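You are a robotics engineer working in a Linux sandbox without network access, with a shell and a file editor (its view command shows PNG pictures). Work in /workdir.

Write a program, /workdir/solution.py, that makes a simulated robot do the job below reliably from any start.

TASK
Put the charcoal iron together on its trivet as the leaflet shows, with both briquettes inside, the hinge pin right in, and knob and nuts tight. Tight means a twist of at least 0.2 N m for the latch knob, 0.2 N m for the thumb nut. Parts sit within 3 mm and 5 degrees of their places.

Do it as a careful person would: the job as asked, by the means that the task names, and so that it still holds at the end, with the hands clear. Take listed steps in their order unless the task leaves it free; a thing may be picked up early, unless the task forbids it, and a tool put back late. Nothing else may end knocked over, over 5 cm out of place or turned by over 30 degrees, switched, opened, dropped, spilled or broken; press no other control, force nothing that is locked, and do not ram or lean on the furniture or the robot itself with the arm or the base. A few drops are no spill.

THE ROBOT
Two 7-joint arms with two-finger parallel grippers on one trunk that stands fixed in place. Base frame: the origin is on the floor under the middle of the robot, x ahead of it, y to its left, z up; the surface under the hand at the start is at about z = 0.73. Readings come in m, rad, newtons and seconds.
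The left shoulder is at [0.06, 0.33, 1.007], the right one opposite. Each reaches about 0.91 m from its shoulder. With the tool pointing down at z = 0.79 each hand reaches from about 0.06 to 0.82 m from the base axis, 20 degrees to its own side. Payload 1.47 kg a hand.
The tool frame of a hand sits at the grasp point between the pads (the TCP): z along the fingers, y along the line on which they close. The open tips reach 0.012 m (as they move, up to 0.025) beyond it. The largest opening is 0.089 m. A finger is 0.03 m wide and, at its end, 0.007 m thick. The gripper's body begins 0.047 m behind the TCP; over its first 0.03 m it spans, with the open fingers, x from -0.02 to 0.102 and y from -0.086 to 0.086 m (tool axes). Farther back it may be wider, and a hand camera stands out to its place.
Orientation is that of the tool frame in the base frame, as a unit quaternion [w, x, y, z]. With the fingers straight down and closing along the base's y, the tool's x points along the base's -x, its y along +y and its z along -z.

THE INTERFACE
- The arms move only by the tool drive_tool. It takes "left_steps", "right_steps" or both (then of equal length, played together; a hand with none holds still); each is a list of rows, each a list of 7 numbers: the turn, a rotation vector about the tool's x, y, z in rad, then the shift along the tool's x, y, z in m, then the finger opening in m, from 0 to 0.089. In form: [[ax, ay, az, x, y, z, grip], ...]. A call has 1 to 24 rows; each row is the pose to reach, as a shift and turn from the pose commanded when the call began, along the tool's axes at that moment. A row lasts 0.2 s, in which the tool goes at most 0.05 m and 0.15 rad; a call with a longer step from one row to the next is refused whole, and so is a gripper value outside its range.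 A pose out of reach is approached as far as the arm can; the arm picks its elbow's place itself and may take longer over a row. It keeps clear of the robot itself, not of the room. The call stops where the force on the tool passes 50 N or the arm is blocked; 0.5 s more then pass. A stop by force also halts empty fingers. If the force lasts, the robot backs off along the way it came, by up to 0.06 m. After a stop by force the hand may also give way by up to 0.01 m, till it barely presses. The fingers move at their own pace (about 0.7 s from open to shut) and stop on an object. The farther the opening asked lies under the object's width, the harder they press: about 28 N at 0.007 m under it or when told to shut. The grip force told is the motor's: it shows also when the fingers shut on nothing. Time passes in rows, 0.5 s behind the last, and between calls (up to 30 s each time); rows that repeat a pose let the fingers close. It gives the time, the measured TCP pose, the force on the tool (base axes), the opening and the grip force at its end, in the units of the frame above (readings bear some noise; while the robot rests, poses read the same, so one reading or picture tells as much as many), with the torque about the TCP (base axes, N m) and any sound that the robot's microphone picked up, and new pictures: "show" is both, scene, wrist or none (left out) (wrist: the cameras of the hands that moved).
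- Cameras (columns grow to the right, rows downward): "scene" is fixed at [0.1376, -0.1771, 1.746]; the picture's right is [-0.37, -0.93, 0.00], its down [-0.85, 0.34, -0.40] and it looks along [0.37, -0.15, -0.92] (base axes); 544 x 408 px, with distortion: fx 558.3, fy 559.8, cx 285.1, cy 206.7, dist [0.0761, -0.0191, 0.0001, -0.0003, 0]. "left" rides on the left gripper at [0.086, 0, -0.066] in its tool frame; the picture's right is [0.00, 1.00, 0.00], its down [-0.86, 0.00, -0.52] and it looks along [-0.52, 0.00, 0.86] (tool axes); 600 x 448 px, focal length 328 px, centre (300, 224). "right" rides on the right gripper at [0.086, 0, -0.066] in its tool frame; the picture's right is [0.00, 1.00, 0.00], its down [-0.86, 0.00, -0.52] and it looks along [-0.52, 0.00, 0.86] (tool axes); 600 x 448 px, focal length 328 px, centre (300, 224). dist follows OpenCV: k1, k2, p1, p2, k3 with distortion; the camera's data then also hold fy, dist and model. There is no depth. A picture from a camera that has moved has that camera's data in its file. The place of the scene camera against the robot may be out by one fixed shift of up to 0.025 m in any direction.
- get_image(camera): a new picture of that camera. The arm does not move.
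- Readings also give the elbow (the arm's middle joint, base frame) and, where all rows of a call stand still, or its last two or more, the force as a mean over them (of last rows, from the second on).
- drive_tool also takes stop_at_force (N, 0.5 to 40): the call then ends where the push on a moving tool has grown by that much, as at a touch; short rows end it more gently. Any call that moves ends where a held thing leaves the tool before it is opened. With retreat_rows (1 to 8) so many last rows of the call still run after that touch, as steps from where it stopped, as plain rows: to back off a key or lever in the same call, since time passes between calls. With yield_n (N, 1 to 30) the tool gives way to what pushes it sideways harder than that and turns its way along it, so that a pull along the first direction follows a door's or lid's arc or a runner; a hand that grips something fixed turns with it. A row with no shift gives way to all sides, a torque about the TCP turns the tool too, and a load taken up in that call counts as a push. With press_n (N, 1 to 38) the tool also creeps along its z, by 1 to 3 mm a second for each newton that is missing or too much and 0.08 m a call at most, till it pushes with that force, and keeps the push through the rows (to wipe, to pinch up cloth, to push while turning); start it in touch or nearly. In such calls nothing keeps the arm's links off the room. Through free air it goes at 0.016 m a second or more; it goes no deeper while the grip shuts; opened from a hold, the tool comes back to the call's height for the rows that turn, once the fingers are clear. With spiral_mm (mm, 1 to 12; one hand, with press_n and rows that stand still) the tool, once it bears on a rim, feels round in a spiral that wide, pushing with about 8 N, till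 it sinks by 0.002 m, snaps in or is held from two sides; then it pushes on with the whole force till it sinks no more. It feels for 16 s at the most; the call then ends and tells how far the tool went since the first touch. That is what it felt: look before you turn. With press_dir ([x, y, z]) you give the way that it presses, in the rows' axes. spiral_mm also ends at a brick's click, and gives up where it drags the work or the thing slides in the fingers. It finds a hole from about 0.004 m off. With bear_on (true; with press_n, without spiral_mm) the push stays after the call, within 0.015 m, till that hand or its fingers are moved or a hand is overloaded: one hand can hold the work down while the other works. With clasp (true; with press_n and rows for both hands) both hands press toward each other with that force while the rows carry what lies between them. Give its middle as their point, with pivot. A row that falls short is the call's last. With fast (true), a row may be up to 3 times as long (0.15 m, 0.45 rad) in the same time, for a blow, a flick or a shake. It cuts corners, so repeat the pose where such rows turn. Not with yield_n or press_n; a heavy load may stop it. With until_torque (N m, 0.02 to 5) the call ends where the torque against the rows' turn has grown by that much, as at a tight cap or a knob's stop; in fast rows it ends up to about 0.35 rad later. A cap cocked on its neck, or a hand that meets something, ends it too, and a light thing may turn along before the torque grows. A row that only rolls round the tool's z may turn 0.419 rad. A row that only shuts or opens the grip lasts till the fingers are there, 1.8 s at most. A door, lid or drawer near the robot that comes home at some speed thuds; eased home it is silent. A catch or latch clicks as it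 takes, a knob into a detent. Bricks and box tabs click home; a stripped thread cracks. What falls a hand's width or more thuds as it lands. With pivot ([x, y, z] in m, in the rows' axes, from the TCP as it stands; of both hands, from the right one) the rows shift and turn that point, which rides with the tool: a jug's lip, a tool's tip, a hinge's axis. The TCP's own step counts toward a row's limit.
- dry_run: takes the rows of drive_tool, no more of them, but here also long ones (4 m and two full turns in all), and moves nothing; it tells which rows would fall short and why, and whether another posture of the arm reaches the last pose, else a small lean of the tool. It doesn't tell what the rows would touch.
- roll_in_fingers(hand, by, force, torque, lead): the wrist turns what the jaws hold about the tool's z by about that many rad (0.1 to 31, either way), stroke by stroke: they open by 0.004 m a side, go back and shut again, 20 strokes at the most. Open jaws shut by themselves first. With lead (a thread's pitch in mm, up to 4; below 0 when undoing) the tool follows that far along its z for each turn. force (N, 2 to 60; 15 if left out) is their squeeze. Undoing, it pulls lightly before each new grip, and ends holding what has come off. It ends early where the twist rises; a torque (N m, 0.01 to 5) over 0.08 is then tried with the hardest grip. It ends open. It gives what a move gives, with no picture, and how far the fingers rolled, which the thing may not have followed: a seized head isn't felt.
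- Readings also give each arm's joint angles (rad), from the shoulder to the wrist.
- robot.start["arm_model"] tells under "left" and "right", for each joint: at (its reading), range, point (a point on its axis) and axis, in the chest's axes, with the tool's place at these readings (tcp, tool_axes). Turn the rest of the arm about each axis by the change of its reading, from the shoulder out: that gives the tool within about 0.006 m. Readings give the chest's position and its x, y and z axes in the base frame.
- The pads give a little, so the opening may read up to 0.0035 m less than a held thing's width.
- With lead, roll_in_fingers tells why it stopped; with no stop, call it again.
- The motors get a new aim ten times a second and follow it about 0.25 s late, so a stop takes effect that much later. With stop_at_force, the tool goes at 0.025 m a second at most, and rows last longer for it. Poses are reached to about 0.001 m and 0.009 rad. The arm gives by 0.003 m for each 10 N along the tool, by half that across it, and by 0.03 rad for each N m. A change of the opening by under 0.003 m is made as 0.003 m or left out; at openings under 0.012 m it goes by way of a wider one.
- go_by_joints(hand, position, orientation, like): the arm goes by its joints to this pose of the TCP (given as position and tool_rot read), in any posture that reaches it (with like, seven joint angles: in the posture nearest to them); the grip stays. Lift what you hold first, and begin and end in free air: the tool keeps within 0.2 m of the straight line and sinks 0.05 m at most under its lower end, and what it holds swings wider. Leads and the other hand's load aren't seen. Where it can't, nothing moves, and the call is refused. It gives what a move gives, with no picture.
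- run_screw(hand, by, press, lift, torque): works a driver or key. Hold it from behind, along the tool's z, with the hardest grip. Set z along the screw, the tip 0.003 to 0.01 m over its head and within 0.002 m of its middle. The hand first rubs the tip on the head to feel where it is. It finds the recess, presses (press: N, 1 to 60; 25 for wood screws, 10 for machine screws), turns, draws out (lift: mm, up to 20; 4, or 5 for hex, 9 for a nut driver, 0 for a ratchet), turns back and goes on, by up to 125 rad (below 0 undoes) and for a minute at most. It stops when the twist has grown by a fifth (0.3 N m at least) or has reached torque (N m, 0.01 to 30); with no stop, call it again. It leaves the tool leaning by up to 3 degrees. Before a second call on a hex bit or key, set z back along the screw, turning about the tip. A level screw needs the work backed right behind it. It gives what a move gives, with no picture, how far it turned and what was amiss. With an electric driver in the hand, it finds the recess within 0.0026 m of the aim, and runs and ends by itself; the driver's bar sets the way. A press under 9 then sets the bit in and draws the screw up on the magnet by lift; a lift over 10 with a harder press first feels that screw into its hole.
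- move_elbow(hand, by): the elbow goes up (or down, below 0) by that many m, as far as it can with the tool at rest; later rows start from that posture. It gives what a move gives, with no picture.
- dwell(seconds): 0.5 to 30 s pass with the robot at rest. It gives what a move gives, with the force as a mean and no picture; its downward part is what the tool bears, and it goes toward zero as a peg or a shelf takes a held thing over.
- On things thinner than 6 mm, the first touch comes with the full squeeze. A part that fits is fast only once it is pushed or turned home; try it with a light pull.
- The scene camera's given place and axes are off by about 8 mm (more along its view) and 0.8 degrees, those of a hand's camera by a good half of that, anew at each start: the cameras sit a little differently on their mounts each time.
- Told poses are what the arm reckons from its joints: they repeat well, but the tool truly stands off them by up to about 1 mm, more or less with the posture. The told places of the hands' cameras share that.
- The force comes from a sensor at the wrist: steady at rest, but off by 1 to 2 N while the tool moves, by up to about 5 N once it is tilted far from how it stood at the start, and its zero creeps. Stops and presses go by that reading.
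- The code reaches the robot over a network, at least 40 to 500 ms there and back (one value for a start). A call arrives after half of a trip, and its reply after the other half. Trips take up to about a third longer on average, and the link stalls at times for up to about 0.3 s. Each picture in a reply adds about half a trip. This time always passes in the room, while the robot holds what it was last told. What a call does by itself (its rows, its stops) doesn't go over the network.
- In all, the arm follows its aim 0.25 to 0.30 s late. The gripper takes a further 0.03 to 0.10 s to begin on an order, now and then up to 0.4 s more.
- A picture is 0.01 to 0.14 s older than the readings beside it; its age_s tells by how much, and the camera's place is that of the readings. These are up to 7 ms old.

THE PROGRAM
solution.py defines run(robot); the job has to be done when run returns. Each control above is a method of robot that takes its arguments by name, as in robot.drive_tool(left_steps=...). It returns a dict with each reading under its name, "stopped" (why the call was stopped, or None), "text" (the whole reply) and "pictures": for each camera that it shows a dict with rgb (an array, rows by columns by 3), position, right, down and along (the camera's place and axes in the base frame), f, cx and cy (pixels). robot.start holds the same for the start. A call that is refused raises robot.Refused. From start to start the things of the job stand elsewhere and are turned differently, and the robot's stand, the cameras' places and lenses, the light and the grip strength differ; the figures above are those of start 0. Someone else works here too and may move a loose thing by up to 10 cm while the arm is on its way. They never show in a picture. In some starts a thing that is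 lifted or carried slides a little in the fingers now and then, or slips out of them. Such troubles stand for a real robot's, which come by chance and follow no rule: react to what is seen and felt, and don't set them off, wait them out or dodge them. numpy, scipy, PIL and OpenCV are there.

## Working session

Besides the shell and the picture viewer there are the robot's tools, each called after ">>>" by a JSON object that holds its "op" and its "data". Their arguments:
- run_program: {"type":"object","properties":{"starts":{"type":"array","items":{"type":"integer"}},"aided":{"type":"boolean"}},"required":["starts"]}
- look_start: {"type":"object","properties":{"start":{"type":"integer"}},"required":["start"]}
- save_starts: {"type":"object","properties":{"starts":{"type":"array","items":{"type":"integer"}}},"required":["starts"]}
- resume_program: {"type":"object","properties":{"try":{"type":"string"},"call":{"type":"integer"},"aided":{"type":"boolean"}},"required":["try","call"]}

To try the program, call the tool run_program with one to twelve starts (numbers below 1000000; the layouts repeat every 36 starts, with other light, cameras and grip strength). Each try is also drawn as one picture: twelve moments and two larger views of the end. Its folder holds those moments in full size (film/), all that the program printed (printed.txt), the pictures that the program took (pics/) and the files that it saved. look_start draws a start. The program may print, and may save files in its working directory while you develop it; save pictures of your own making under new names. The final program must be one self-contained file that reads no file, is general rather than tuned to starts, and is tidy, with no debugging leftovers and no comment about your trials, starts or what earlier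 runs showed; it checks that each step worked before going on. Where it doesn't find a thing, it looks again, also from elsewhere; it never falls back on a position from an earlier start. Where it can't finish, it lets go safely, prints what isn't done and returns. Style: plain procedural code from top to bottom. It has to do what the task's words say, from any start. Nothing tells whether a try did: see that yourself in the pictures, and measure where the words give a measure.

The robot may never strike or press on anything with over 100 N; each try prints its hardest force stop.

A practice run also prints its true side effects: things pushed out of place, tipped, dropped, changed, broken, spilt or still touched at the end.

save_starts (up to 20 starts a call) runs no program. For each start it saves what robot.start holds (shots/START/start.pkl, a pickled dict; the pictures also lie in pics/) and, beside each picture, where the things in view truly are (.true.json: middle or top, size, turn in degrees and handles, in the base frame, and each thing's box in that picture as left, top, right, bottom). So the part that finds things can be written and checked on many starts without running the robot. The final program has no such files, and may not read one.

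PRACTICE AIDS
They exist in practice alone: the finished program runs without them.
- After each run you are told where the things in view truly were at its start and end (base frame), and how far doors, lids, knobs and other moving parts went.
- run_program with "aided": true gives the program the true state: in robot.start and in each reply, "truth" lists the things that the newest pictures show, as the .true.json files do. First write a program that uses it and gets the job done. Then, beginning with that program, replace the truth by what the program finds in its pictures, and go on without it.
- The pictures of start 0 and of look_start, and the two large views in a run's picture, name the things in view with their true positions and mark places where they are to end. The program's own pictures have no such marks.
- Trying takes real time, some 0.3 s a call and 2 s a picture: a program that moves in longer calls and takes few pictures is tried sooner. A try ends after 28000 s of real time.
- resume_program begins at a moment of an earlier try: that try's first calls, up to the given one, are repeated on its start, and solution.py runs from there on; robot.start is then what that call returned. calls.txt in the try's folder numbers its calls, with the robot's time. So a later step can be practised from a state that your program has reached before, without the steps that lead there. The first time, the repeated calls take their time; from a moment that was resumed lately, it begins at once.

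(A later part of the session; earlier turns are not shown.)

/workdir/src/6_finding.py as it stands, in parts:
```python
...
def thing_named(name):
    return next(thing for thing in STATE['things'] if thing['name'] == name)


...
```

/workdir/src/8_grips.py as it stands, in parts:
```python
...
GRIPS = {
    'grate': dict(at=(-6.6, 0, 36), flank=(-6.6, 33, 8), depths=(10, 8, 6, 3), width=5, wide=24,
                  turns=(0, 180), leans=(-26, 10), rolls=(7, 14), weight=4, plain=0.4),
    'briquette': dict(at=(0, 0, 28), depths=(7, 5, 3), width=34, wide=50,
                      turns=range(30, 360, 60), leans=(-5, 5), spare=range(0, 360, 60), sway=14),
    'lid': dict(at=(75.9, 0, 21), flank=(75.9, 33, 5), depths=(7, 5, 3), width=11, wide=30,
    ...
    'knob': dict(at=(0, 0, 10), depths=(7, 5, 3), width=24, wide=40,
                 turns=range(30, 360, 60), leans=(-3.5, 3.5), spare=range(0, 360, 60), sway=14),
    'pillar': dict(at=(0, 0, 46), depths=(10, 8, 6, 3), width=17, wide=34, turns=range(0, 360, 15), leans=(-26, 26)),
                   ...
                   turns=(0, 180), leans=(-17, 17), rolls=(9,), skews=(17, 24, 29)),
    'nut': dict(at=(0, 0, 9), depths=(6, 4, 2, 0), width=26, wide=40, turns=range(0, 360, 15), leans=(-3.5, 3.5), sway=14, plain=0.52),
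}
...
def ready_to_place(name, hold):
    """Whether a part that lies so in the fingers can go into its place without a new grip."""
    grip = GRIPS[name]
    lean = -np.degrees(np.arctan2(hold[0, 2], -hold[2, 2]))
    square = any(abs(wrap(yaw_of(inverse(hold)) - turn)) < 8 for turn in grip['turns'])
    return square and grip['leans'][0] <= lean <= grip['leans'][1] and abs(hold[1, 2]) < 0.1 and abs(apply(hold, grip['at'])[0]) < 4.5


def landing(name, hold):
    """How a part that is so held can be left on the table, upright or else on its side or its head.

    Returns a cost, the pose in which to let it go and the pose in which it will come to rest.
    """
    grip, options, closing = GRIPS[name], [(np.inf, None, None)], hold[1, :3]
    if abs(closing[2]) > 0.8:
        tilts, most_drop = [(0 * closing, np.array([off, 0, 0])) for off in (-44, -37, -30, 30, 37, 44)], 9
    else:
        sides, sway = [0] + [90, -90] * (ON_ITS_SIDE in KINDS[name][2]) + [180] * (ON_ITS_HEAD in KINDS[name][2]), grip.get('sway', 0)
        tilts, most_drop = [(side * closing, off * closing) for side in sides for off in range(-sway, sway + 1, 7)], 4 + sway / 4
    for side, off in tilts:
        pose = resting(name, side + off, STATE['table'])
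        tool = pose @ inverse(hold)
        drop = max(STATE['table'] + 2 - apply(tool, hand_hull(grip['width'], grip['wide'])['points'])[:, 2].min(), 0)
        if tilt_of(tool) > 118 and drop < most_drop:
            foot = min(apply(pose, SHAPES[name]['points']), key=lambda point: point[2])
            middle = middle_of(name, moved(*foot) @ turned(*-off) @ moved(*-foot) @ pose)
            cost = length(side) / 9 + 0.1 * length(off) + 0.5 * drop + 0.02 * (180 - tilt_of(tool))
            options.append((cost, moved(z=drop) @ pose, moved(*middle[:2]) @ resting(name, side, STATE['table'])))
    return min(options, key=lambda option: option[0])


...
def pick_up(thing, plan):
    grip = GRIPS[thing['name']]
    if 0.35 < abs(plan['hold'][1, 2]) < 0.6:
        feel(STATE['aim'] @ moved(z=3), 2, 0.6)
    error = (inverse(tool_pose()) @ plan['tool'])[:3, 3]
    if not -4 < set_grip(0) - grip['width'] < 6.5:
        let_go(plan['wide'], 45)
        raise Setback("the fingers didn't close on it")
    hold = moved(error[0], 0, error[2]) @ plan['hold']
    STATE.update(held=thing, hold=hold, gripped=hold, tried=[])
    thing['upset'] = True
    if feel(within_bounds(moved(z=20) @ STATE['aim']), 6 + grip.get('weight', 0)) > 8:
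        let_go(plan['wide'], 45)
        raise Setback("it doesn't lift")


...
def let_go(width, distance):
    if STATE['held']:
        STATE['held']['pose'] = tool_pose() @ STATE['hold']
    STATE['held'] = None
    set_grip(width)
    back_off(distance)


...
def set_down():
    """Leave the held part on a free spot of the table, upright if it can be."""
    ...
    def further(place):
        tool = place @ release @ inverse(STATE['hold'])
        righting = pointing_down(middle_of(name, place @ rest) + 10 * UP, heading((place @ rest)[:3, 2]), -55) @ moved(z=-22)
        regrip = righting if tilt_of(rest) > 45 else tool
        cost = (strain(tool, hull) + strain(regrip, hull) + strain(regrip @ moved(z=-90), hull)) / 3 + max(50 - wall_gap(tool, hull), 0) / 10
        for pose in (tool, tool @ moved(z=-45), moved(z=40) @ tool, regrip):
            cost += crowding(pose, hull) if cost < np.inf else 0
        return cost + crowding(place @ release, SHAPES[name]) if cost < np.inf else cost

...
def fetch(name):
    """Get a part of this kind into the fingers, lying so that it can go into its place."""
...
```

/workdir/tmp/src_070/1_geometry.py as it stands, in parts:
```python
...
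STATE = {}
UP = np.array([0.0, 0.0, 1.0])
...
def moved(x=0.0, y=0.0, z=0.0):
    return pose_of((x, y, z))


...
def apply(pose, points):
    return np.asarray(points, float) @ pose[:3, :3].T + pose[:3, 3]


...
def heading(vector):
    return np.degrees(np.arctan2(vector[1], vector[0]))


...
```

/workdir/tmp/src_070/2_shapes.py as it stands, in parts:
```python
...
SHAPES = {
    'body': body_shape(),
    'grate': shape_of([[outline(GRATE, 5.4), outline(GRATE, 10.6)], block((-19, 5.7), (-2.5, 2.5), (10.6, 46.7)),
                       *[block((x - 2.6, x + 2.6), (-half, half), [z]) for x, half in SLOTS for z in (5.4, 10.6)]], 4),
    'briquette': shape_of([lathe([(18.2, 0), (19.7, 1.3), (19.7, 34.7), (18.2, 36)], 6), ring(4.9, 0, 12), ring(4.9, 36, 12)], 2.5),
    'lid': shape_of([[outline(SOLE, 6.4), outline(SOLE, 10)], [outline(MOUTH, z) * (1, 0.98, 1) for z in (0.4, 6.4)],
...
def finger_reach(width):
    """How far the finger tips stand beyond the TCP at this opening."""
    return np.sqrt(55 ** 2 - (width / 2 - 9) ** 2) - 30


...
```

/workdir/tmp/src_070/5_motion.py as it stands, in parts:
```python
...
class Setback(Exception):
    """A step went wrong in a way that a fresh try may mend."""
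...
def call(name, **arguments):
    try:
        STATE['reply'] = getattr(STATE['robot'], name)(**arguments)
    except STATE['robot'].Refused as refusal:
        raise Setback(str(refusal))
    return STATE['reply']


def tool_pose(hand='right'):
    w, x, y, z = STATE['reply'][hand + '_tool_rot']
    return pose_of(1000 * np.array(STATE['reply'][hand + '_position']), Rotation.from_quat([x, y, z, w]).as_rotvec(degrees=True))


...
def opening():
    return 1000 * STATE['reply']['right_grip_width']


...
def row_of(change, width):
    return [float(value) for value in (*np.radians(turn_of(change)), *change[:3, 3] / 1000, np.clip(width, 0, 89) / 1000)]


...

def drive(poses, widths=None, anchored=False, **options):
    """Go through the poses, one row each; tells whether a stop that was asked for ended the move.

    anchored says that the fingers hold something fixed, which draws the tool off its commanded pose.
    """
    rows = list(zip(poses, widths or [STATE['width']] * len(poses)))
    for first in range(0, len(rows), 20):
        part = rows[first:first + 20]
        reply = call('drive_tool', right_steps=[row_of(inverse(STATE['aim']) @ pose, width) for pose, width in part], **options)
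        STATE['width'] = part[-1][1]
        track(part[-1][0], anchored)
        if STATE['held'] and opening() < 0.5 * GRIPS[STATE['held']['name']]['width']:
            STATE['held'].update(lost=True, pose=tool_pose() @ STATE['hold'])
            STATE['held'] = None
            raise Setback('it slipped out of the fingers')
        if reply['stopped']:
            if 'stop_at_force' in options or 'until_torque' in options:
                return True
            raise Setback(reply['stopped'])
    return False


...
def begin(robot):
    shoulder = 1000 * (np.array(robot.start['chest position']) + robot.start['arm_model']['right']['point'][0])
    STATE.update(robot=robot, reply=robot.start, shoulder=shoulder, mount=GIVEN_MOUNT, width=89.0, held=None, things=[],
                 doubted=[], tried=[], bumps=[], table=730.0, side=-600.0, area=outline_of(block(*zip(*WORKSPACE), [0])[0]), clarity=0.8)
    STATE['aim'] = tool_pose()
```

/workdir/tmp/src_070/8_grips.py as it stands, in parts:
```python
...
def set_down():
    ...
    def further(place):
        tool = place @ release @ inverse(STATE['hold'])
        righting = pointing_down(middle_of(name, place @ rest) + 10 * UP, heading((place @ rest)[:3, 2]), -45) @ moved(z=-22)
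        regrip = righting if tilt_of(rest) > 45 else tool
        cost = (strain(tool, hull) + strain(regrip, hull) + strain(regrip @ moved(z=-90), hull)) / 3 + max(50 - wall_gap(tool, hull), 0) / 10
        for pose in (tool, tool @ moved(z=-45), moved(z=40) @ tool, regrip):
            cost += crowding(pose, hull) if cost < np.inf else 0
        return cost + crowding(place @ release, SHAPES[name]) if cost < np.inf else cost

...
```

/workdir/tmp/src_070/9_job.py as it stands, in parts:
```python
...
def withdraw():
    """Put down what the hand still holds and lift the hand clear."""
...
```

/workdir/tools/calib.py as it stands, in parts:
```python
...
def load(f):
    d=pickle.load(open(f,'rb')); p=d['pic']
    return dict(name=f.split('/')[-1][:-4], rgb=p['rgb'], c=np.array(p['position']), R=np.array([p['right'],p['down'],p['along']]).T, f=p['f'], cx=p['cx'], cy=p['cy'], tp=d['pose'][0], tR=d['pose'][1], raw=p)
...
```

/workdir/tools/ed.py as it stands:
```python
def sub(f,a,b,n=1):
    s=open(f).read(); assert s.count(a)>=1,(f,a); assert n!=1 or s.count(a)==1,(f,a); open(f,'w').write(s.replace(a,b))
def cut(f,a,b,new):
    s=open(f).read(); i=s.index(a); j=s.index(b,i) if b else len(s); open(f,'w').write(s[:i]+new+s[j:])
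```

```bash
cd /workdir; cp tmp/final_070.py solution.py; for s in 961 3 14; do echo "== $s"; grep -E "####|plan_grip|SETBACK|ASTRAY|RESTORED|reconsider|STOPPED|search ->" runs/074_start$s/trace.txt | sed -E 's/ +/ /g' | cut -c1-170 | awk '/plan_grip/ && / t0.0 /{next} {print}' | head -75; done | cut -c1-160 | head -150
```

```text
== 961
 67 161 search -> lacking: 
 67 161 plan_grip -> knob tool [ 405.5 -548.5 760.6] y178.0 t13.5 w40 hold [19.2 0. 12.2] lean 125.0 side 0.0
 92 248 plan_grip -> knob tool [ 635.6 -195.5 757.7] y120.0 t55.0 w40 hold [-0.3 0. 30.1] lean 35.0 side 0.0
 99 264 reconsider -> [ 650.5 -217.7 740.8] y-164.9 t87.8 s0.52 err [ 0.8 -1.3 -1.6] dy15.1 truetilt 90
 99 264 plan_grip -> knob tool [ 643. -198.1 762.9] y119.8 t53.3 w40 hold [-5.3 0. 30.1] lean 35.0 side 0.0
 105 281 reconsider -> [ 650.4 -217.8 740.8] y-163.8 t88.1 s0.54 err [ 0.7 -1.4 -1.7] dy16.2 truetilt 90
 128 337 reconsider -> [ 616.3 -214.2 728.5] y120.8 t0.0 s0.91 err [-0.7 0.8 -1. ] dy-0.2 truetilt 0
 133 351 reconsider -> [ 616.6 -214.2 728.6] y121.0 t0.0 s0.88 err [-0.4 0.8 -0.9] dy0.0 truetilt 0
 140 373 #### fetched knob 3
 149 396 #### toppled
 149 396 plan_grip -> knob tool [ 424.3 -549.2 759.5] y30.0 t55.0 w40 hold [-0.3 0. 30.1] lean 35.0 side 0.0
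 152 402 sight SETBACK it isn't where it was
 169 430 search -> knob [ 401.6 -561.2 728.3] y-2.5 t0.0 s0.93 err [-0.4 -0.2 -1.2] dy0.5 truetilt 0 lacking: 
 175 443 reconsider -> [ 402. -560.9 729.2] y-1.6 t0.0 s0.83 err [-0. 0.1 -0.3] dy1.4 truetilt 0
 182 462 #### fetched knob 1
 192 487 #### toppled
 192 487 plan_grip -> knob tool [ 635.6 -170.5 759.5] y120.1 t55.0 w40 hold [-0.3 -0. 30.1] lean 35.0 side -0.0
 195 493 sight SETBACK it isn't where it was
 209 517 search -> knob [ 650.4 -191.8 728.8] y18.4 t0.0 s0.85 err [ 0.4 0.2 -0.7] dy0.4 truetilt 0 lacking: 
 216 532 reconsider -> [ 650.3 -191.2 728.9] y18.7 t0.0 s0.93 err [ 0.3 0.8 -0.6] dy0.7 truetilt 0
 223 551 #### fetched knob 1
 232 572 #### toppled
 232 572 plan_grip -> knob tool [ 615.6 -219.2 759.5] y90.1 t55.0 w40 hold [-0.3 -0. 30.1] lean 35.0 side -0.0
 235 578 sight SETBACK it isn't where it was
 249 601 search -> knob [ 615. -241.6 728.6] y11.6 t0.0 s0.87 err [ 0. 0.4 -0.9] dy-0.4 truetilt 0 lacking: 
 255 614 reconsider -> [ 614.5 -241.5 728.7] y12.0 t0.0 s0.98 err [-0.5 0.5 -0.8] dy-0.0 truetilt 0
 262 634 #### fetched knob 1
 271 656 #### toppled
 271 656 plan_grip -> knob tool [ 415.6 -519.2 759.5] y90.0 t55.0 w40 hold [-0.3 -0. 30.1] lean 35.0 side -0.0
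 274 662 sight SETBACK it isn't where it was
 314 760 search -> knob [ 418.2 -542.2 734.5] y75.3 t42.7 s0.71 err [-0.5 0.4 -1.1] dy9.3 truetilt 46 lacking: 
 314 760 plan_grip -> knob tool [ 423.9 -532.8 762.4] y71.0 t42.7 w40 hold [-11. 0. 27.9] lean 0.0 side 0.0
 321 804 reconsider -> [ 418.1 -542.7 734.6] y76.1 t43.4 s0.72 err [-0.6 0.1 -1.2] dy10.1 truetilt 46
 343 856 reconsider -> [ 391.5 -529.7 728.7] y149.0 t0.0 s0.93 err [-0.5 0.3 -0.8] dy-0.0 truetilt 0
 350 875 #### fetched knob 2
 359 895 #### toppled
 372 922 #### fetched nut 1
 381 944 #### toppled
 381 944 plan_grip -> nut tool [ 636.1 -187.5 759.2] y105.0 t55.0 w40 hold [-0.8 -0. 30.2] lean 35.0 side -0.0
 387 958 reconsider -> [ 643.3 -209.3 728.8] y-146.9 t0.0 s0.90 err [ 0.3 -0.3 -1.2] dy0.1 truetilt 0
 395 978 reconsider -> [ 643.1 -209. 729. ] y-147.3 t0.0 s1.01 err [ 0.1 -0. -1. ] dy-0.3 truetilt 0
 402 997 #### fetched nut 1
 413 1024 #### toppled
 413 1024 plan_grip -> nut tool [ 640.6 -211.9 759.2] y90.0 t55.0 w40 hold [-0.8 -0. 30.2] lean 35.0 side 0.0
 419 1037 reconsider -> [ 638. -234.1 728.4] y10.4 t0.0 s1.14 err [-0. -0.1 -1.6] dy0.4 truetilt 0
 426 1056 reconsider -> [ 638.1 -233.5 729.3] y10.1 t0.0 s1.20 err [ 0.1 0.5 -0.7] dy0.1 truetilt 0
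 433 1075 #### fetched nut 1
 442 1098 #### toppled
 442 1098 plan_grip -> nut tool [397.3 -99.3 760.4] y165.0 t55.0 w40 hold [-0.8 0. 32.2] lean 35.0 side -0.0
 445 1105 sight SETBACK it isn't where it was
 459 1127 search -> nut [ 421.3 -111.7 728.8] y-1.7 t0.0 s1.19 err [-0.7 0.3 -1.2] dy0.3 truetilt 0 lacking: 
 465 1141 reconsider -> [ 421.5 -111.8 728.7] y-1.1 t0.0 s1.39 err [-0.5 0.2 -1.3] dy-0.1 truetilt 0
 472 1158 #### fetched nut 1
 481 1180 #### toppled
 481 1180 plan_grip -> nut tool [ 407. -264.2 759.2] y120.0 t55.0 w40 hold [-0.8 -0. 30.2] lean 35.0 side -0.0
 484 1187 sight SETBACK it isn't where it was
 500 1212 search -> nut [ 417.6 -297.5 728.8] y0.8 t0.0 s1.25 err [-0.4 0.5 -1.2] dy-0.2 truetilt 0 lacking: 
 506 1225 reconsider -> [ 417.7 -297.4 728.9] y0.3 t0.0 s1.42 err [-0.3 0.6 -1.1] dy0.3 truetilt 0
 513 1243 #### fetched nut 1
 521 1262 #### toppled
== 3
 54 116 #### fetched knob 1
 64 137 #### toppled
 64 137 plan_grip -> knob tool [ 331.3 -181.5 759.5] y120.1 t55.0 w40 hold [-0.3 -0. 30.1] lean 35.0 side -0.0
 67 142 sight SETBACK it isn't where it was
 82 160 search -> knob [ 343.1 -202.3 728.6] y17.5 t0.0 s0.81 err [-0.9 -0.3 -0.9] dy1.5 truetilt 0 lacking: 
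 89 174 reconsider -> [ 343.4 -202.4 728.9] y16.2 t0.0 s1.04 err [-0.6 -0.4 -0.6] dy0.2 truetilt 0
 96 191 #### fetched knob 1
 106 212 #### toppled
 106 212 plan_grip -> knob tool [ 329.1 -160.9 758.4] y150.0 t55.0 w40 hold [-0.3 -0. 28.1] lean 35.0 side -0.0
 109 217 sight SETBACK it isn't where it was
 125 235 search -> knob [ 349.6 -173.1 728.7] y3.2 t0.0 s0.76 err [-0.4 -0.1 -0.8] dy0.2 truetilt 0 lacking: 
 132 247 reconsider -> [ 350. -173.2 728.8] y3.4 t0.0 s1.01 err [-0. -0.2 -0.7] dy0.4 truetilt 0
 139 264 #### fetched knob 1
 149 284 #### toppled
 149 284 plan_grip -> knob tool [ 352.7 -160.1 759.5] y150.0 t55.0 w40 hold [-0.3 -0. 30.1] lean 35.0 side -0.0
 152 289 sight SETBACK it isn't where it was
 175 313 search -> knob [ 371.9 -174. 728.7] y8.0 t0.0 s0.88 err [-0.1 0. -0.8] dy-0.0 truetilt 0 lacking: 
 182 325 reconsider -> [ 371.9 -173.7 728.9] y8.2 t0.0 s0.92 err [-0.1 0.3 -0.6] dy0.2 truetilt 0
 189 341 #### fetched knob 1
 198 360 #### toppled
 198 360 plan_grip -> knob tool [ 327.7 -160.1 759.5] y150.0 t55.0 w40 hold [-0.3 -0. 30.1] lean 35.0 side -0.0
 201 365 sight SETBACK it isn't where it was
 219 386 search -> knob [ 349.3 -173.1 728.7] y-1.0 t0.0 s0.81 err [-0.7 -0.1 -0.8] dy-1.0 truetilt 0 lacking: 
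 227 400 reconsider -> [ 349.8 -173.2 728.7] y0.1 t0.0 s0.91 err [-0.2 -0.2 -0.8] dy0.1 truetilt 0
 234 417 #### fetched knob 1
 245 438 #### toppled
 259 462 #### fetched nut 1
 269 483 #### toppled
 269 483 plan_grip -> nut tool [ 311.4 -222.8 759.3] y90.0 t55.0 w40 hold [-0.8 0. 30.2] lean 35.0 side -0.0
 272 489 sight SETBACK it isn't where it was
 290 510 search -> nut [ 317.7 -250.8 728.6] y2.3 t0.0 s1.41 err [-0.3 0.2 -1.4] dy0.3 truetilt 0 lacking: 
 298 524 reconsider -> [ 317.4 -250.9 728.5] y3.4 t0.0 s1.08 err [-0.6 0.1 -1.5] dy0.4 truetilt 0
 305 539 #### fetched nut 1
 317 561 #### toppled
 317 561 plan_grip -> nut tool [ 356.9 -398.4 759.3] y105.0 t55.0 w40 hold [-0.8 -0. 30.2] lean 35.0 side -0.0
 320 567 sight SETBACK it isn't where it was
 335 586 search -> nut [ 362.8 -423. 728.4] y0.1 t0.0 s1.32 err [-0.2 0. -1.6] dy0.1 truetilt 0 lacking: 
 341 598 reconsider -> [ 362.6 -422.9 728.7] y0.8 t0.0 s1.46 err [-0.4 0.1 -1.3] dy-0.2 truetilt 0
 348 614 #### fetched nut 1
 358 634 #### toppled
 358 634 plan_grip -> nut tool [ 356.9 -398.4 759.3] y105.0 t55.0 w40 hold [-0.8 0. 30.2] lean 35.0 side -0.0
 361 640 sight SETBACK it isn't where it was
 376 660 search -> nut [ 361.2 -431.9 728.2] y3.1 t0.0 s1.40 err [-0.8 0.1 -1.8] dy0.1 truetilt 0 lacking: 
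 382 672 reconsider -> [ 361. -431.5 728.6] y2.9 t0.0 s1.46 err [-1. 0.5 -1.4] dy-0.1 truetilt 0
 389 688 #### fetched nut 1
 399 710 #### toppled
 399 710 plan_grip -> nut tool [581.9 -73.4 759.3] y105.0 t55.0 w40 hold [-0.8 0. 30.2] lean 35.0 side -0.0
 402 716 sight SETBACK it isn't where it was
 416 735 search -> nut [ 594.3 -104.4 728.6] y-4.2 t0.0 s1.22 err [-0.7 -0.4 -1.4] dy-0.2 truetilt 0 lacking: 
 424 753 reconsider -> [ 594.7 -104.4 728.9] y-4.2 t0.0 s1.02 err [-0.3 -0.4 -1.1] dy-0.2 truetilt 0
 447 802 reconsider -> [561.5 -89.2 728.7] y-179.7 t0.0 s1.42 err [-0.5 -0.2 -1.3] dy0.3 truetilt 0
 454 818 #### fetched nut 2
 462 834 #### toppled
== 14
 54 126 #### fetched knob 1
 63 148 #### toppled
 63 148 plan_grip -> knob tool [ 575. -538.5 759.2] y90.1 t55.0 w40 hold [-0.3 -0. 30.1] lean 35.0 side -0.0
 66 154 sight SETBACK it isn't where it was
 80 176 search -> knob [ 575. -564.6 728.3] y53.7 t0.0 s0.92 err [-0. 0.4 -1.2] dy-0.3 truetilt 0 lacking: 
 87 191 reconsider -> [ 574.9 -564.8 728.5] y54.5 t0.0 s0.85 err [-0.1 0.2 -1. ] dy0.5 truetilt 0
 103 229 set_down SETBACK the hand met something on its way down
 109 242 set_down SETBACK the hand met something on its way down
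 115 255 set_down SETBACK the hand met something on its way down
 120 267 feel SETBACK it slipped out of the fingers
 160 368 search -> knob [425.6 -51.6 741.7] y-116.2 t91.8 s0.55 err [ 0.2 0.3 -1.8] dy22.8 truetilt 90 lacking: 
 160 368 plan_grip -> knob tool [440.9 -63.5 763.6] y340.2 t48.8 w40 hold [-3.9 0. 29. ] lean 45.0 side -0.0
 169 416 reconsider -> [424.4 -51.2 742. ] y-115.9 t92.4 s0.52 err [-0.9 0.9 -1.6] dy23.1 truetilt 90
 196 474 reconsider -> [431.8 -50.5 728.8] y149.6 t0.0 s0.88 err [-0.2 0.5 -0.7] dy0.6 truetilt 0
 203 492 #### fetched knob 3
 211 512 #### toppled
 211 512 plan_grip -> knob tool [ 344.9 -289.9 759.2] y120.1 t55.0 w40 hold [-0.3 0. 30.1] lean 35.0 side 0.0
 214 518 sight SETBACK it isn't where it was
 230 542 search -> knob [ 356.5 -313. 728.5] y20.8 t0.0 s0.87 err [-0.5 0. -1. ] dy0.8 truetilt 0 lacking: 
 236 558 reconsider -> [ 356.9 -313. 728.4] y20.7 t0.0 s0.94 err [-0.1 0. -1.1] dy0.7 truetilt 0
 243 577 #### fetched knob 1
 252 598 #### toppled
 252 598 plan_grip -> knob tool [ 319.9 -314.9 759.2] y120.1 t55.0 w40 hold [-0.3 0. 30.1] lean 35.0 side 0.0
 255 604 sight SETBACK it isn't where it was
 270 627 search -> knob [ 326.6 -335.3 728.6] y33.7 t0.0 s0.80 err [-0.4 -0.3 -0.9] dy0.7 truetilt 0 lacking: 
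 277 641 reconsider -> [ 327. -335.3 728.5] y33.1 t0.0 s0.91 err [-0. -0.3 -1. ] dy0.1 truetilt 0
 284 660 #### fetched knob 1
 294 684 #### toppled
 294 684 plan_grip -> knob tool [ 345. -289.8 759.2] y120.0 t55.0 w40 hold [-0.3 -0. 30.1] lean 35.0 side -0.0
 297 690 sight SETBACK it isn't where it was
 311 710 search -> knob [ 362.7 -317.3 728.6] y35.7 t0.0 s0.81 err [-0.3 -0.3 -0.9] dy0.7 truetilt 0 lacking: 
 317 723 reconsider -> [ 362.5 -317.4 728.5] y35.1 t0.0 s1.01 err [-0.5 -0.4 -1. ] dy0.1 truetilt 0
 324 742 #### fetched knob 1
 333 761 #### toppled
```

```bash
cd /workdir; sed -n '94,121p' runs/074_start14/moves.txt | sed 's/ T \[[^]]*\]//; s/fetch\///' | cut -c1-230; grep -A12 "take_stock" runs/074_start14/trace.txt | head -16 | cut -c1-120; tail -12 runs/074_start14/moves.txt | sed 's/ T \[[^]]*\]//' | cut -c1-230
```

```text
94 210.3 pick_up/pick_up/feel/move 2 [ 574.8 -564.8  776.8] y264.3 t0.2 F [-0.9  0.5  2. ] w12.0 28.0 el-50/284 j-6,35,-21,105,18,44,-120 
95 211.2 take_view 1 [ 574.8 -564.8  776.8] y264.3 t0.4 F [-0.4  0.3  2.5] w12.0 27.7 el-50/284 j-6,35,-21,105,18,43,-120 
96 214.3 set_down/travel 8 [ 545.3 -483.2  877.8] y255.3 t0.4 F [-0.1  0.2 -0.6] w12.0 27.5 el-26/313 j5,14,-24,116,8,51,-98 
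97 216.9 set_down/travel 9 [ 477.5 -300.2  879. ] y234.9 t0.6 F [-0.3  0.1 -0.6] w12.0 28.1 el4/322 j18,-3,-14,136,-1,46,-50 
98 219.6 set_down/travel 10 [403.1 -96.5 877.8] y212.2 t0.7 F [-0.3 -0.3 -0.6] w12.0 27.9 el-1/344 j30,-4,4,137,0,46,2 
99 220.6 set_down/travel 1 [395.1 -75.9 878.5] y209.8 t0.8 F [-0.2  0.2 -0.5] w12.0 27.7 el-1/348 j31,-3,6,136,0,46,7 
100 225.4 set_down/travel/feel/move 20 [395.  -76.4 779.8] y209.8 t0.8 F [-0.3  0.  -0.6] w12.0 27.8 el1/386 j36,10,1,140,-1,29,8 
101 226.6 set_down/travel/feel/move 3 [395.7 -76.2 776.6] y209.8 t0.8 F [-0.3 -0.2  0.1] w12.0 27.9 el2/388 j36,11,1,140,-1,28,8 stopped in row 3 (right hand): the force on the tool changed by as much as was asked; the commanded p
102 227.9 set_down/travel/feel/move 3 [395.7 -76.1 776.7] y209.8 t0.8 F [-0.3 -0.2  0.8] w12.0 28.4 el2/388 j36,11,2,140,-1,28,8 stopped in row 3 (right hand): the force on the tool changed by as much as was asked; the commanded p
103 229.3 set_down/travel/shift/move 3 [395.6 -76.4 806.7] y209.8 t0.8 F [-0.3 -0.1 -0.6] w12.0 28.0 el1/374 j35,6,2,140,-1,33,8 
104 230.2 take_view 1 [395.5 -76.4 806.4] y209.8 t0.8 F [-0.3 -0.1 -0.6] w12.0 28.3 el1/374 j35,6,2,140,-1,33,8 
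105 233.1 set_down/travel 8 [ 394.  -123.3  877.6] y179.9 t8.3 F [-0.6  0.1 -0.4] w12.0 28.2 el-3/322 j30,-11,3,147,-6,38,38 
106 237.8 set_down/travel/feel/move 20 [ 393.1 -122.6  778.5] y180.0 t8.1 F [-0.3 -0.2 -0.5] w12.0 27.6 el6/362 j29,5,3,151,-15,18,46 
107 239.2 set_down/travel/feel/move 3 [ 394.6 -122.9  775.9] y179.9 t8.4 F [-1.1 -0.3  0.7] w12.0 28.2 el5/364 j29,5,3,151,-15,17,46 stopped in row 3 (right hand): the force on the tool changed by as much as was asked; the command
108 240.5 set_down/travel/feel/move 3 [ 394.7 -122.8  775.9] y179.9 t8.4 F [-1.  -0.4  0.9] w12.0 27.3 el5/364 j28,5,3,151,-15,17,46 stopped in row 3 (right hand): the force on the tool changed by as much as was asked; the command
109 241.8 set_down/travel/shift/move 3 [ 394.6 -122.9  806.3] y179.9 t8.4 F [-0.6 -0.1 -0.5] w12.0 28.4 el2/350 j28,-0,4,151,-11,23,43 
110 242.8 take_view 1 [ 394.5 -122.9  805.8] y179.9 t8.4 F [-0.6 -0.1 -0.5] w12.0 27.9 el2/350 j28,-0,4,151,-11,23,43 
111 246.4 set_down/travel 8 [ 419.9 -119.7  876.3] y150.1 t8.5 F [-0.2  0.  -0.2] w12.0 28.0 el-3/341 j25,-5,8,140,-10,42,71 
112 251.1 set_down/travel/feel/move 20 [ 419.  -119.8  779.1] y150.1 t8.5 F [-0.5 -0.2  0. ] w12.0 28.2 el11/370 j25,9,7,143,-20,25,79 
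113 252.5 set_down/travel/feel/move 3 [ 419.6 -119.3  775.9] y149.7 t8.3 F [-1.1 -0.6  0.9] w12.0 27.7 el12/372 j25,10,6,143,-21,25,80 stopped in row 3 (right hand): the force on the tool changed by as much as was asked; the comma
114 253.8 set_down/travel/feel/move 3 [ 419.7 -119.2  775.9] y149.7 t8.3 F [-0.8 -0.6  0.8] w12.0 27.9 el12/372 j25,10,6,143,-21,25,80 stopped in row 3 (right hand): the force on the tool changed by as much as was asked; the comma
115 255.1 set_down/travel/shift/move 3 [ 419.6 -119.5  805.8] y149.7 t8.3 F [-0.6 -0.4 -0.3] w12.0 28.3 el7/362 j25,5,8,143,-17,30,77 
116 256.1 take_view 1 [ 419.5 -119.5  805.6] y149.7 t8.3 F [-0.6 -0.4 -0.5] w12.0 27.8 el7/362 j25,5,8,143,-17,30,77 
117 259.5 set_down/travel 8 [418.6 -47.1 876. ] y179.8 t8.1 F [-0.1  0.  -0.6] w12.0 27.6 el2/360 j28,1,12,134,-9,39,47 
118 264.3 set_down/travel/feel/move 20 [418.9 -48.1 778.7] y179.6 t8.0 F [-0.6 -0.1 -0.2] w12.0 28.0 el16/392 j30,14,9,137,-18,24,55 
119 265.6 set_down/travel/feel/move 3 [418.5 -48.2 775.6] y179.6 t8.1 F [-0.9 -0.2  0.1] w12.0 27.9 el17/392 j30,15,9,137,-19,23,55 stopped in row 3 (right hand): the force on the tool changed by as much as was asked; the commande
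120 266.8 set_down/travel/feel/move 3 [418.8 -47.9 775.7] y179.6 t8.1 F [-0.6 -0.2  0.3] w11.6 27.8 el17/393 j30,15,9,137,-19,23,55 stopped in row 3 (right hand): the force on the tool changed by as much as was asked; the commande
121 270.6 next_to_move/search/scan/look_from/travel 14 [ 349.5 -127.7  968. ] y179.9 t12.4 F [-0.5 -0.2 -0.3] w88.8 0.0 el-29/280 j29,-31,9,148,-4,53,40 
  42    86 take_stock -> table 728.3 side -654 clar 1.00 mount [-1.8  1.2 -3.4] [-0.4  0.3 -0.2]
      body [ 460.1 -205.1  745.3] y-90.0 t0.0 1.01
      trivet [ 460.1 -205.1  745.3] y-90.0 t0.0 0.00
      handle [ 534.7 -624.7  728.4] y170.9 t0.0 1.13
      grate [529.4 -87.  728.5] y-164.7 t0.0 1.11
      board [ 465.2 -514.8  728.4] y0.1 t0.0 0.86
      lid [ 583.  -201.4  728.6] y-90.6 t0.0 0.66
      pin [ 472.9 -570.   743.9] y0.2 t0.0 0.66
      nut [ 437.2 -443.1  736.5] y4.3 t0.0 1.32
      pillar [ 341.4 -541.1  728.3] y2.4 t0.0 1.04
      nut [ 572.  -461.5  728.4] y3.2 t0.0 1.03
      briquette [ 331.8 -113.5  728.4] y32.5 t0.0 0.96
      pillar [ 284.3 -390.5  728.7] y-0.0 t0.0 0.93
496 1106.4 fetch/approach/take_view 1 [ 347.8 -386.1  846.5] y151.9 t0.0 F [-0.7  0.1 -0.4] w40.0 0.0 el1/336 j-10,-24,-1,162,-1,42,17 
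497 1113.3 fetch/approach/feel/move 12 [ 347.5 -386.   796.4] y151.9 t0.0 F [-0.8 -0.1 -0.2] w40.0 0.1 el1/326 j-10,-14,-1,164,-1,29,17 
498 1114.3 fetch/approach/take_view 1 [ 347.6 -386.1  796.5] y151.9 t0.0 F [-0.9 -0.1 -0.2] w40.0 0.0 el1/326 j-10,-14,-1,164,-1,29,17 
499 1115.8 fetch/approach/move 2 [ 347.3 -386.   788.1] y151.9 t0.0 F [-0.9 -0.1 -0.2] w40.0 0.0 el1/324 j-10,-12,-1,165,-0,27,17 
500 1118.9 fetch/approach/feel/move 12 [ 347.5 -386.4  756.7] y151.9 t0.0 F [-1.   0.2 -0.2] w40.0 0.1 el0/316 j-10,-4,-1,165,-0,19,17 
501 1120.5 fetch/pick_up/pick_up/set_grip 3 [ 347.5 -386.4  756.8] y151.9 t0.0 F [-1.1  0.2  0. ] w26.4 28.0 el1/316 j-10,-4,-1,165,-0,19,17 
502 1122.5 fetch/pick_up/pick_up/feel/move 6 [ 347.8 -386.1  776.3] y151.9 t0.0 F [-0.6  0.  -0.8] w26.4 28.5 el0/322 j-10,-9,-1,165,-0,24,17 
503 1123.4 fetch/take_view 1 [ 347.7 -386.1  776.1] y151.9 t0.0 F [-0.5 -0.2 -0.5] w26.4 28.3 el0/322 j-10,-9,-1,165,-0,24,17 
504 1125.8 set_down/travel 5 [ 350.2 -399.2  876.9] y150.1 t0.5 F [-0.7  0.2 -0.8] w26.4 27.9 el5/338 j-12,-27,-2,158,-1,49,17 
505 1127.1 set_down/travel/feel/move 20 [ 350.2 -398.4  862.2] y150.1 t0.5 F [-0.6  0.2 -0.2] w0.0 22.8 el4/336 j-12,-25,-2,159,-1,46,17 heard: thud|stopped in row 4 (right hand): the held thing left the tool; the commanded pose i
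506 1129.4 withdraw/travel 8 [ 349.9 -398.1 1008.5] y150.2 t0.4 F [-0.4  0.4 -0.7] w0.0 22.5 el5/348 j-11,-36,-1,142,-1,74,17 
507 1130.4 <lambda>/take_view 1 [ 350.2 -398.2 1008.5] y150.2 t0.4 F [-0.6  0.1 -0.4] w0.0 22.9 el5/348 j-11,-35,-1,141,-1,74,17 
```

```bash
cd /workdir; export OMP_NUM_THREADS=1 OPENBLAS_NUM_THREADS=1; grep -h "pick_up ->" runs/0[4-7]*/trace.txt | awk '{print $5}' | sed 's/w//' | sort -n | uniq -c | awk '{printf "%s:%s ",$2,$1}'; echo; python3 - <<'E'
import sys; sys.path.insert(0,'tools')
from ed import *
sub('src/8_grips.py',"""        tilts, most_drop = [(side * closing, off * closing) for side in sides for off in range(-sway, sway + 1, 7)], 4 + sway / 4
""","""        tilts = [(side * closing, off * closing) for side in sides for off in range(-sway, sway + 1, 7) if abs(side) != 90 or abs(off) < 15]
        most_drop = 6 if sway else 4
""")
sub('src/8_grips.py',"leans=(-3.5, 3.5), spare=range(0, 360, 60), sway=14),","leans=(-3.5, 3.5), spare=range(0, 360, 60), sway=28),")
sub('src/8_grips.py',"leans=(-3.5, 3.5), sway=14, plain=0.52)","leans=(-3.5, 3.5), sway=28, plain=0.52)")
sub('src/8_grips.py',"heading((place @ rest)[:3, 2]), -55)","heading((place @ rest)[:3, 2]), -45)")
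sub('src/8_grips.py',"""    return square and grip['leans'][0] <= lean <= grip['leans'][1] and abs(hold[1, 2]) < 0.1 and abs(apply(hold, grip['at'])[0]) < 4.5
""","""    aside, _, beyond = apply(hold, grip['at']) - finger_reach(grip['width']) * UP
    return square and grip['leans'][0] <= lean <= grip['leans'][1] and abs(hold[1, 2]) < 0.1 and abs(aside) < 4.5 and beyond < 6
""")
sub('src/8_grips.py',"STATE.update(held=thing, hold=hold, gripped=hold, tried=[])","STATE.update(held=thing, hold=hold, gripped=hold, pinch=grip['width'], tried=[])")
sub('src/5_motion.py',"""        if STATE['held'] and opening() < 0.5 * GRIPS[STATE['held']['name']]['width']:
            STATE['held'].update(lost=True, pose=tool_pose() @ STATE['hold'])
            STATE['held'] = None
            raise Setback('it slipped out of the fingers')
""","""        if STATE['held']:
            mind_grip()
""")
sub('src/5_motion.py',"""def drive(poses""","""def mind_grip():
    \"\"\"Notice if the held part has slipped out of the fingers, or so far that they have it only by a thin end.\"\"\"
    if opening() < 2.5:
        STATE['held'].update(lost=True, pose=tool_pose() @ STATE['hold'])
        STATE['held'] = None
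        raise Setback('it slipped out of the fingers')
    if opening() < STATE['pinch'] - 6:
        end = apply(STATE['hold'], SHAPES[STATE['held']['name']]['points'])[:, 2].min()
        hold = moved(z=finger_reach(opening()) - 6 - end) @ STATE['hold']
        STATE.update(hold=hold, gripped=hold, pinch=opening())
        raise Setback('it has slid in the fingers')


def drive(poses""")
E
(timeout 570 python3 tools/righting.py 1 knob90,knob123,knob62 8 > tmp/o1 2>&1 & timeout 570 python3 tools/righting.py 2 nut90,nut180 8 > tmp/o2 2>&1; wait); cat tmp/o1 tmp/o2; grep -h "left the tool" runs/0[4-7]*/moves.txt | grep -o " w[0-9.]* " | sort | uniq -c
```

```text
5.9:8 6.0:13 6.1:11 11.9:8 12.0:16 12.1:6 16.4:1 16.5:1 16.7:3 16.8:24 16.9:2 17.2:2 17.3:3 17.5:8 17.6:6 17.7:4 17.8:2 17.9:16 18.0:26 18.1:7 25.5:7 25.6:3 25.7:3 25.8:1 25.9:5 26.0:15 26.1:7 26.2:1 26.3:17 26.4:61 26.5:41 26.8:1 27.9:11 28.0:4 28.1:14 29.1:1 34.3:15 34.4:15 34.5:18 34.6:4 34.7:6 34.8:7 34.9:1 40.0:1 
knob90 1 none
knob90 3 b-2 T30 L60 a-11 d3>90/b38 T30/0.0 | b53 T55 L35 a-11 d7>0/b36 T7/0.0 | ok
knob90 2 b70 T0 L-90 a-11 d7>0/b56 T62/0.0 | ok
knob90 1 none
knob90 2 b8 T55 L35 a-11 d7>0/b53 T7/0.0 | ok
knob90 2 b68 T15 L-75 a-6 d3>0/b23 T61/0.7 | ok
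knob90 2 b71 T15 L-75 a-11 d3>0/b23 T61/0.0 | ok
knob90 2 b21 T55 L35 a-11 d7>0/b55 T7/0.0 | ok
knob123 2 b28 T63 L60 a-6 d3>0/b86 T32/3.0 | ok
knob123 3 b64 T25 L-125 a6 d3>90/b45 T21/0.0 | b60 T55 L35 a-6 d7>0/b46 T7/0.0 | ok
knob123 3 b-9 T33 L-90 a11 d7>90/b43 T0/0.0 | b36 T55 L35 a-11 d7>0/b47 T7/0.0 | ok
knob123 3 b36 T25 L-125 a0 d3>90/b76 T35/0.8 | b-2 T55 L35 a-11 d7>0/b36 T7/0.0 | ok
knob123 2 b2 T33 L-90 a0 d5>0/b27 T62/5.8 | ok
knob123 3 b40 T2 L125 a11 d7>90/b75 T35/0.0 | b-2 T55 L35 a-11 d7>0/b35 T7/0.6 | ok
knob123 3 b43 T2 L-125 a-6 d5>90/b80 T35/0.0 | b9 T55 L35 a-11 d7>0/b56 T7/0.0 | ok
knob123 3 b62 T43 L-90 a11 d3>90/b56 T0/0.0 | b17 T55 L35 a-6 d5>0/b79 T14/0.4 | ok
knob62 2 b-3 T27 L35 a0 d3>0/b71 T21/0.0 | ok
knob62 2 b40 T2 L-60 a-11 d7>0/b54 T60/0.0 | ok
knob62 1 none
knob62 2 b6 T17 L45 a0 d7>0/b65 T17/0.5 | ok
knob62 2 b37 T2 L60 a-0 d3>0/b57 T32/1.0 | ok
knob62 2 b16 T13 L-75 a-11 d7>0/b29 T61/0.0 | ok
knob62 1 none
knob62 2 b59 T27 L-35 a11 d7>0/b37 T7/0.0 | ok
nut90 2 b75 T30 L-90 a-6 d-0>0/b87 T62/0.0 | ok
nut90 1 none
nut90 3 b49 T0 L90 a-11 d6>90/b44 T0/0.0 | b25 T55 L35 a-6 d6>0/b52 T7/0.0 | ok
nut90 3 b68 T15 L90 a0 d4>90/b56 T0/0.0 | b55 T55 L35 a-6 d4>0/b80 T14/0.0 | ok
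nut90 2 b14 T15 L-75 a-11 d4>0/b56 T61/0.0 | ok
nut90 1 none
nut90 3 b34 T0 L90 a0 d6>90/b37 T0/0.0 | b-2 T55 L35 a-11 d6>0/b36 T7/0.0 | ok
nut90 2 b-2 T33 L60 a-11 d0>0/b90 T32/3.8 | ok
nut180 3 b45 T55 L125 a-11 d0>90/b64 T21/0.0 | b5 T55 L35 a-11 d6>0/b49 T7/0.0 | ok
nut180 3 b62 T45 L135 a-11 d0>90/b77 T31/2.1 | b52 T55 L35 a-11 d6>0/b46 T7/0.0 | ok
nut180 4 b72 T18 L-162 a6 d0>180/b40 T18/0.2 | b50 T55 L125 a-11 d0>90/b84 T21/0.0 | b6 T45 L45 a-6 d4>0/b85 T17/0.6 | ok
nut180 3 b93 T55 L125 a-11 d-0>90/b59 T21/0.0 | b5 T55 L35 a-11 d6>0/b35 T7/0.0 | ok
nut180 3 b39 T55 L125 a-11 d-0>90/b70 T21/0.0 | b39 T55 L35 a-6 d4>0/b63 T14/0.0 | ok
nut180 3 b37 T55 L125 a-11 d0>90/b44 T21/0.0 | b92 T55 L35 a-6 d4>0/b71 T14/0.0 | ok
nut180 5 b18 T18 L-162 a11 d2>180/b57 T18/0.6 | b28 T35 L-145 a11 d-0>180/b30 T35/0.2 | b25 T45 L135 a-11 d-0>90/b80 T31/3.0 | b29 T55 L35 a-6 d4>0/b75 T14/0.5 | ok
nut180 3 b81 T45 L135 a-11 d0>90/b64 T31/1.7 | b46 T55 L35 a-6 d4>0/b46 T14/0.0 | ok
     16  w0.0 
      1  w11.6 
      1  w12.0 
      1  w8.0 
```

```bash
cd /workdir; sed -i 's/heading((place @ rest)\[:3, 2\]), -45)/heading((place @ rest)[:3, 2]), -55)/' src/8_grips.py; grep -A1 -B1 "left the tool" runs/0[4-7]*/moves.txt | grep -A1 -B1 -E " w(11.6|12.0|8.0) .*left the tool" | sed 's/ T \[[^]]*\]//; s/ el[^ ]* j[^ ]*//' | cut -c1-280; grep -h "pick_up ->" runs/0[4-7]*/trace.txt | grep -E "w(40.0|29.1)"
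```

```text
runs/042_start19/moves.txt-106 201.5 fetch/pick_up/set_grip 3 [ 379.  -128.4  775.1] y214.0 t0.0 F [-0.2  0.3  0.5] w34.7 27.6 
runs/042_start19/moves.txt:107 203.1 fetch/pick_up/feel/move 6 [ 378.7 -128.2  795.5] y214.1 t0.1 F [0.  0.2 0.6] w8.0 3.0 stopped in row 6 (right hand): the held thing left the tool; the commanded pose is now the measured one
runs/042_start19/moves.txt-108 205.5 fetch/next_to_move/search/scan/look_from/travel 9 [ 359.  -181.9  910.4] y191.5 t8.4 F [-0.2  0.7  0. ] w88.8 0.1 
--
runs/043_start55/moves.txt-240 477.7 fetch/pick_up/set_grip 3 [ 465.8 -503.3  766.8] y208.5 t0.4 F [-0.5  0.7 -0.1] w26.4 27.8 
runs/043_start55/moves.txt:241 479.4 fetch/pick_up/feel/move 6 [ 466.3 -503.   785.8] y208.5 t0.3 F [-0.5  0.4 -1.1] w11.6 27.7 stopped in row 5 (right hand): the held thing left the tool; the commanded pose is now the measured one
runs/043_start55/moves.txt-242 480.7 fetch/next_to_move/search/scan/look_from/travel 3 [ 465.8 -502.4  848.5] y208.5 t0.4 F [-0.5  0.4 -1. ] w11.6 28.2 
--
runs/074_start14/moves.txt-92 207.2 fetch/pick_up/pick_up/set_grip 3 [ 575.  -564.8  756.4] y264.3 t0.4 F [-0.6 -0.1  0.1] w26.4 27.6 
runs/074_start14/moves.txt:93 209.1 fetch/pick_up/pick_up/feel/move 6 [ 574.7 -564.8  776.9] y264.3 t0.4 F [-0.4  0.3  1. ] w12.0 27.8 stopped in row 6 (right hand): the held thing left the tool; the commanded pose is now the measured one
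runs/074_start14/moves.txt-94 210.3 fetch/pick_up/pick_up/feel/move 2 [ 574.8 -564.8  776.8] y264.3 t0.2 F [-0.9  0.5  2. ] w12.0 28.0 
 135   266 pick_up -> w40.0 hold [10.1  0.  40.3] lean 35.0 side 0.0
 572  1009 pick_up -> w29.1 hold [-0.9 -6.3 33.8] lean 0.0 side 27.8
```

```bash
cd /workdir; python3 - <<'E'
import sys; sys.path.insert(0,'tools')
from ed import *
cut('src/5_motion.py','def mind_grip():','def drive(poses','''def mind_grip():
    """Notice if the held part has slipped out of the fingers, or so far that they have it only by a thin end."""
    if opening() > max(STATE['pinch'] - 6, 2.5):
        return
    call('drive_tool', right_steps=[row_of(np.eye(4), 0)] * 2)
    if opening() < 4:
        STATE['held'].update(lost=True, pose=tool_pose() @ STATE['hold'])
        STATE['held'] = None
        raise Setback('it slipped out of the fingers')
    end = apply(STATE['hold'], SHAPES[STATE['held']['name']]['points'])[:, 2].min()
    hold = moved(z=finger_reach(opening()) - 6 - end) @ STATE['hold']
    STATE.update(hold=hold, gripped=hold, pinch=opening())
    raise Setback('it has slid in the fingers')


''')
E
cat > dev/slide.py <<'E'

def run(robot):
    """continue from a state in which the knob hangs by its ball"""
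    begin(robot); S = pickle.load(open('/workdir/tmp/slide_state.pkl', 'rb'))
    STATE.update(S); STATE['aim'] = tool_pose(); STATE['setbacks'] = 0
    STATE['held'] = thing_named('knob')
    for _ in range(4):
        try: fetch('knob'); print('fetched'); break
        except Setback as e: print(e)
    set_down(); withdraw()
E
python3 - <<'E'
import pickle
V=pickle.load(open('/workdir/runs/074_start14/views.pkl','rb'))
print([ (v['call'],v['held']) for v in V if 85<v['call']<97]); print(V[0].keys())
E
ls runs/074_start14/*.pkl; cat dev/log.py | tail -22; ls dev; grep -c . runs/074_start14/calls.txt; python3 - <<'E'
import glob,os,pickle
V=pickle.load(open('/workdir/runs/074_start14/views.pkl','rb'))
fs=sorted(int(os.path.basename(f).split('_')[0]) for f in glob.glob('/workdir/runs/074_start14/pics/*_right.png'))[1:]
print([(v['call'],n) for v,n in zip(V,fs) if 85<v['call']<97])
E
```

```text
[(87, None), (89, None), (95, 'knob')]
dict_keys(['call', 'stack', 'tool', 'width', 'hold', 'held', 'mount', 'truth', 'pic', 'things'])
runs/074_start14/views.pkl
        with open('/tmp/heavy%d.lock' % (os.getpid() % 3), 'w') as h:
            fcntl.flock(h, fcntl.LOCK_EX)
            try: return f(*a, **k)
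            finally: _T['lock'] = False
    globals()[name] = w
for _n in ('find_body', 'take_stock', 'find_anywhere'): _locked(_n)
_run = run
def run(robot):
    try:
        if 'RESUME' in globals():
            d = pickle.load(open(RESUME, 'rb'))
            STATE.update(d['state'], robot=robot, reply=robot.start); _N[0] = d['call']
            STATE['aim'] = tool_pose()
            globals()['begin'] = globals()['survey'] = lambda *a: None
            _all = list(STEPS)
            _co = globals()['carry_out']
            globals()['carry_out'] = lambda s: True if [i for i, t in enumerate(STEPS) if t is s][0] < d['step'] or [i for i, t in enumerate(STEPS) if t is s][0] >= globals().get('UPTO', 99) else _co(s)
        _run(robot)
    except Exception:
        log(traceback.format_exc()); print(traceback.format_exc()[-600:])
    pickle.dump(_V, open('views.pkl', 'wb'))
    log('END cpu %.0f' % time.process_time())
a1.py
a10.py
a2.py
a3.py
a4.py
a5.py
a6.py
a7.py
a8.py
a9.py
ah.py
awk.py
base.py
c1.py
dbg.py
drop.py
e1.py
e2.py
e3.py
e4.py
e5.py
kin.py
knob.py
log.py
motion.py
odd.py
scatter.py
shapes0.py
slide.py
topple.py
undo.py
w1.py
w2.py
w3.py
where.py
x1.py
507
[(87, 108), (89, 111), (95, 117)]
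```

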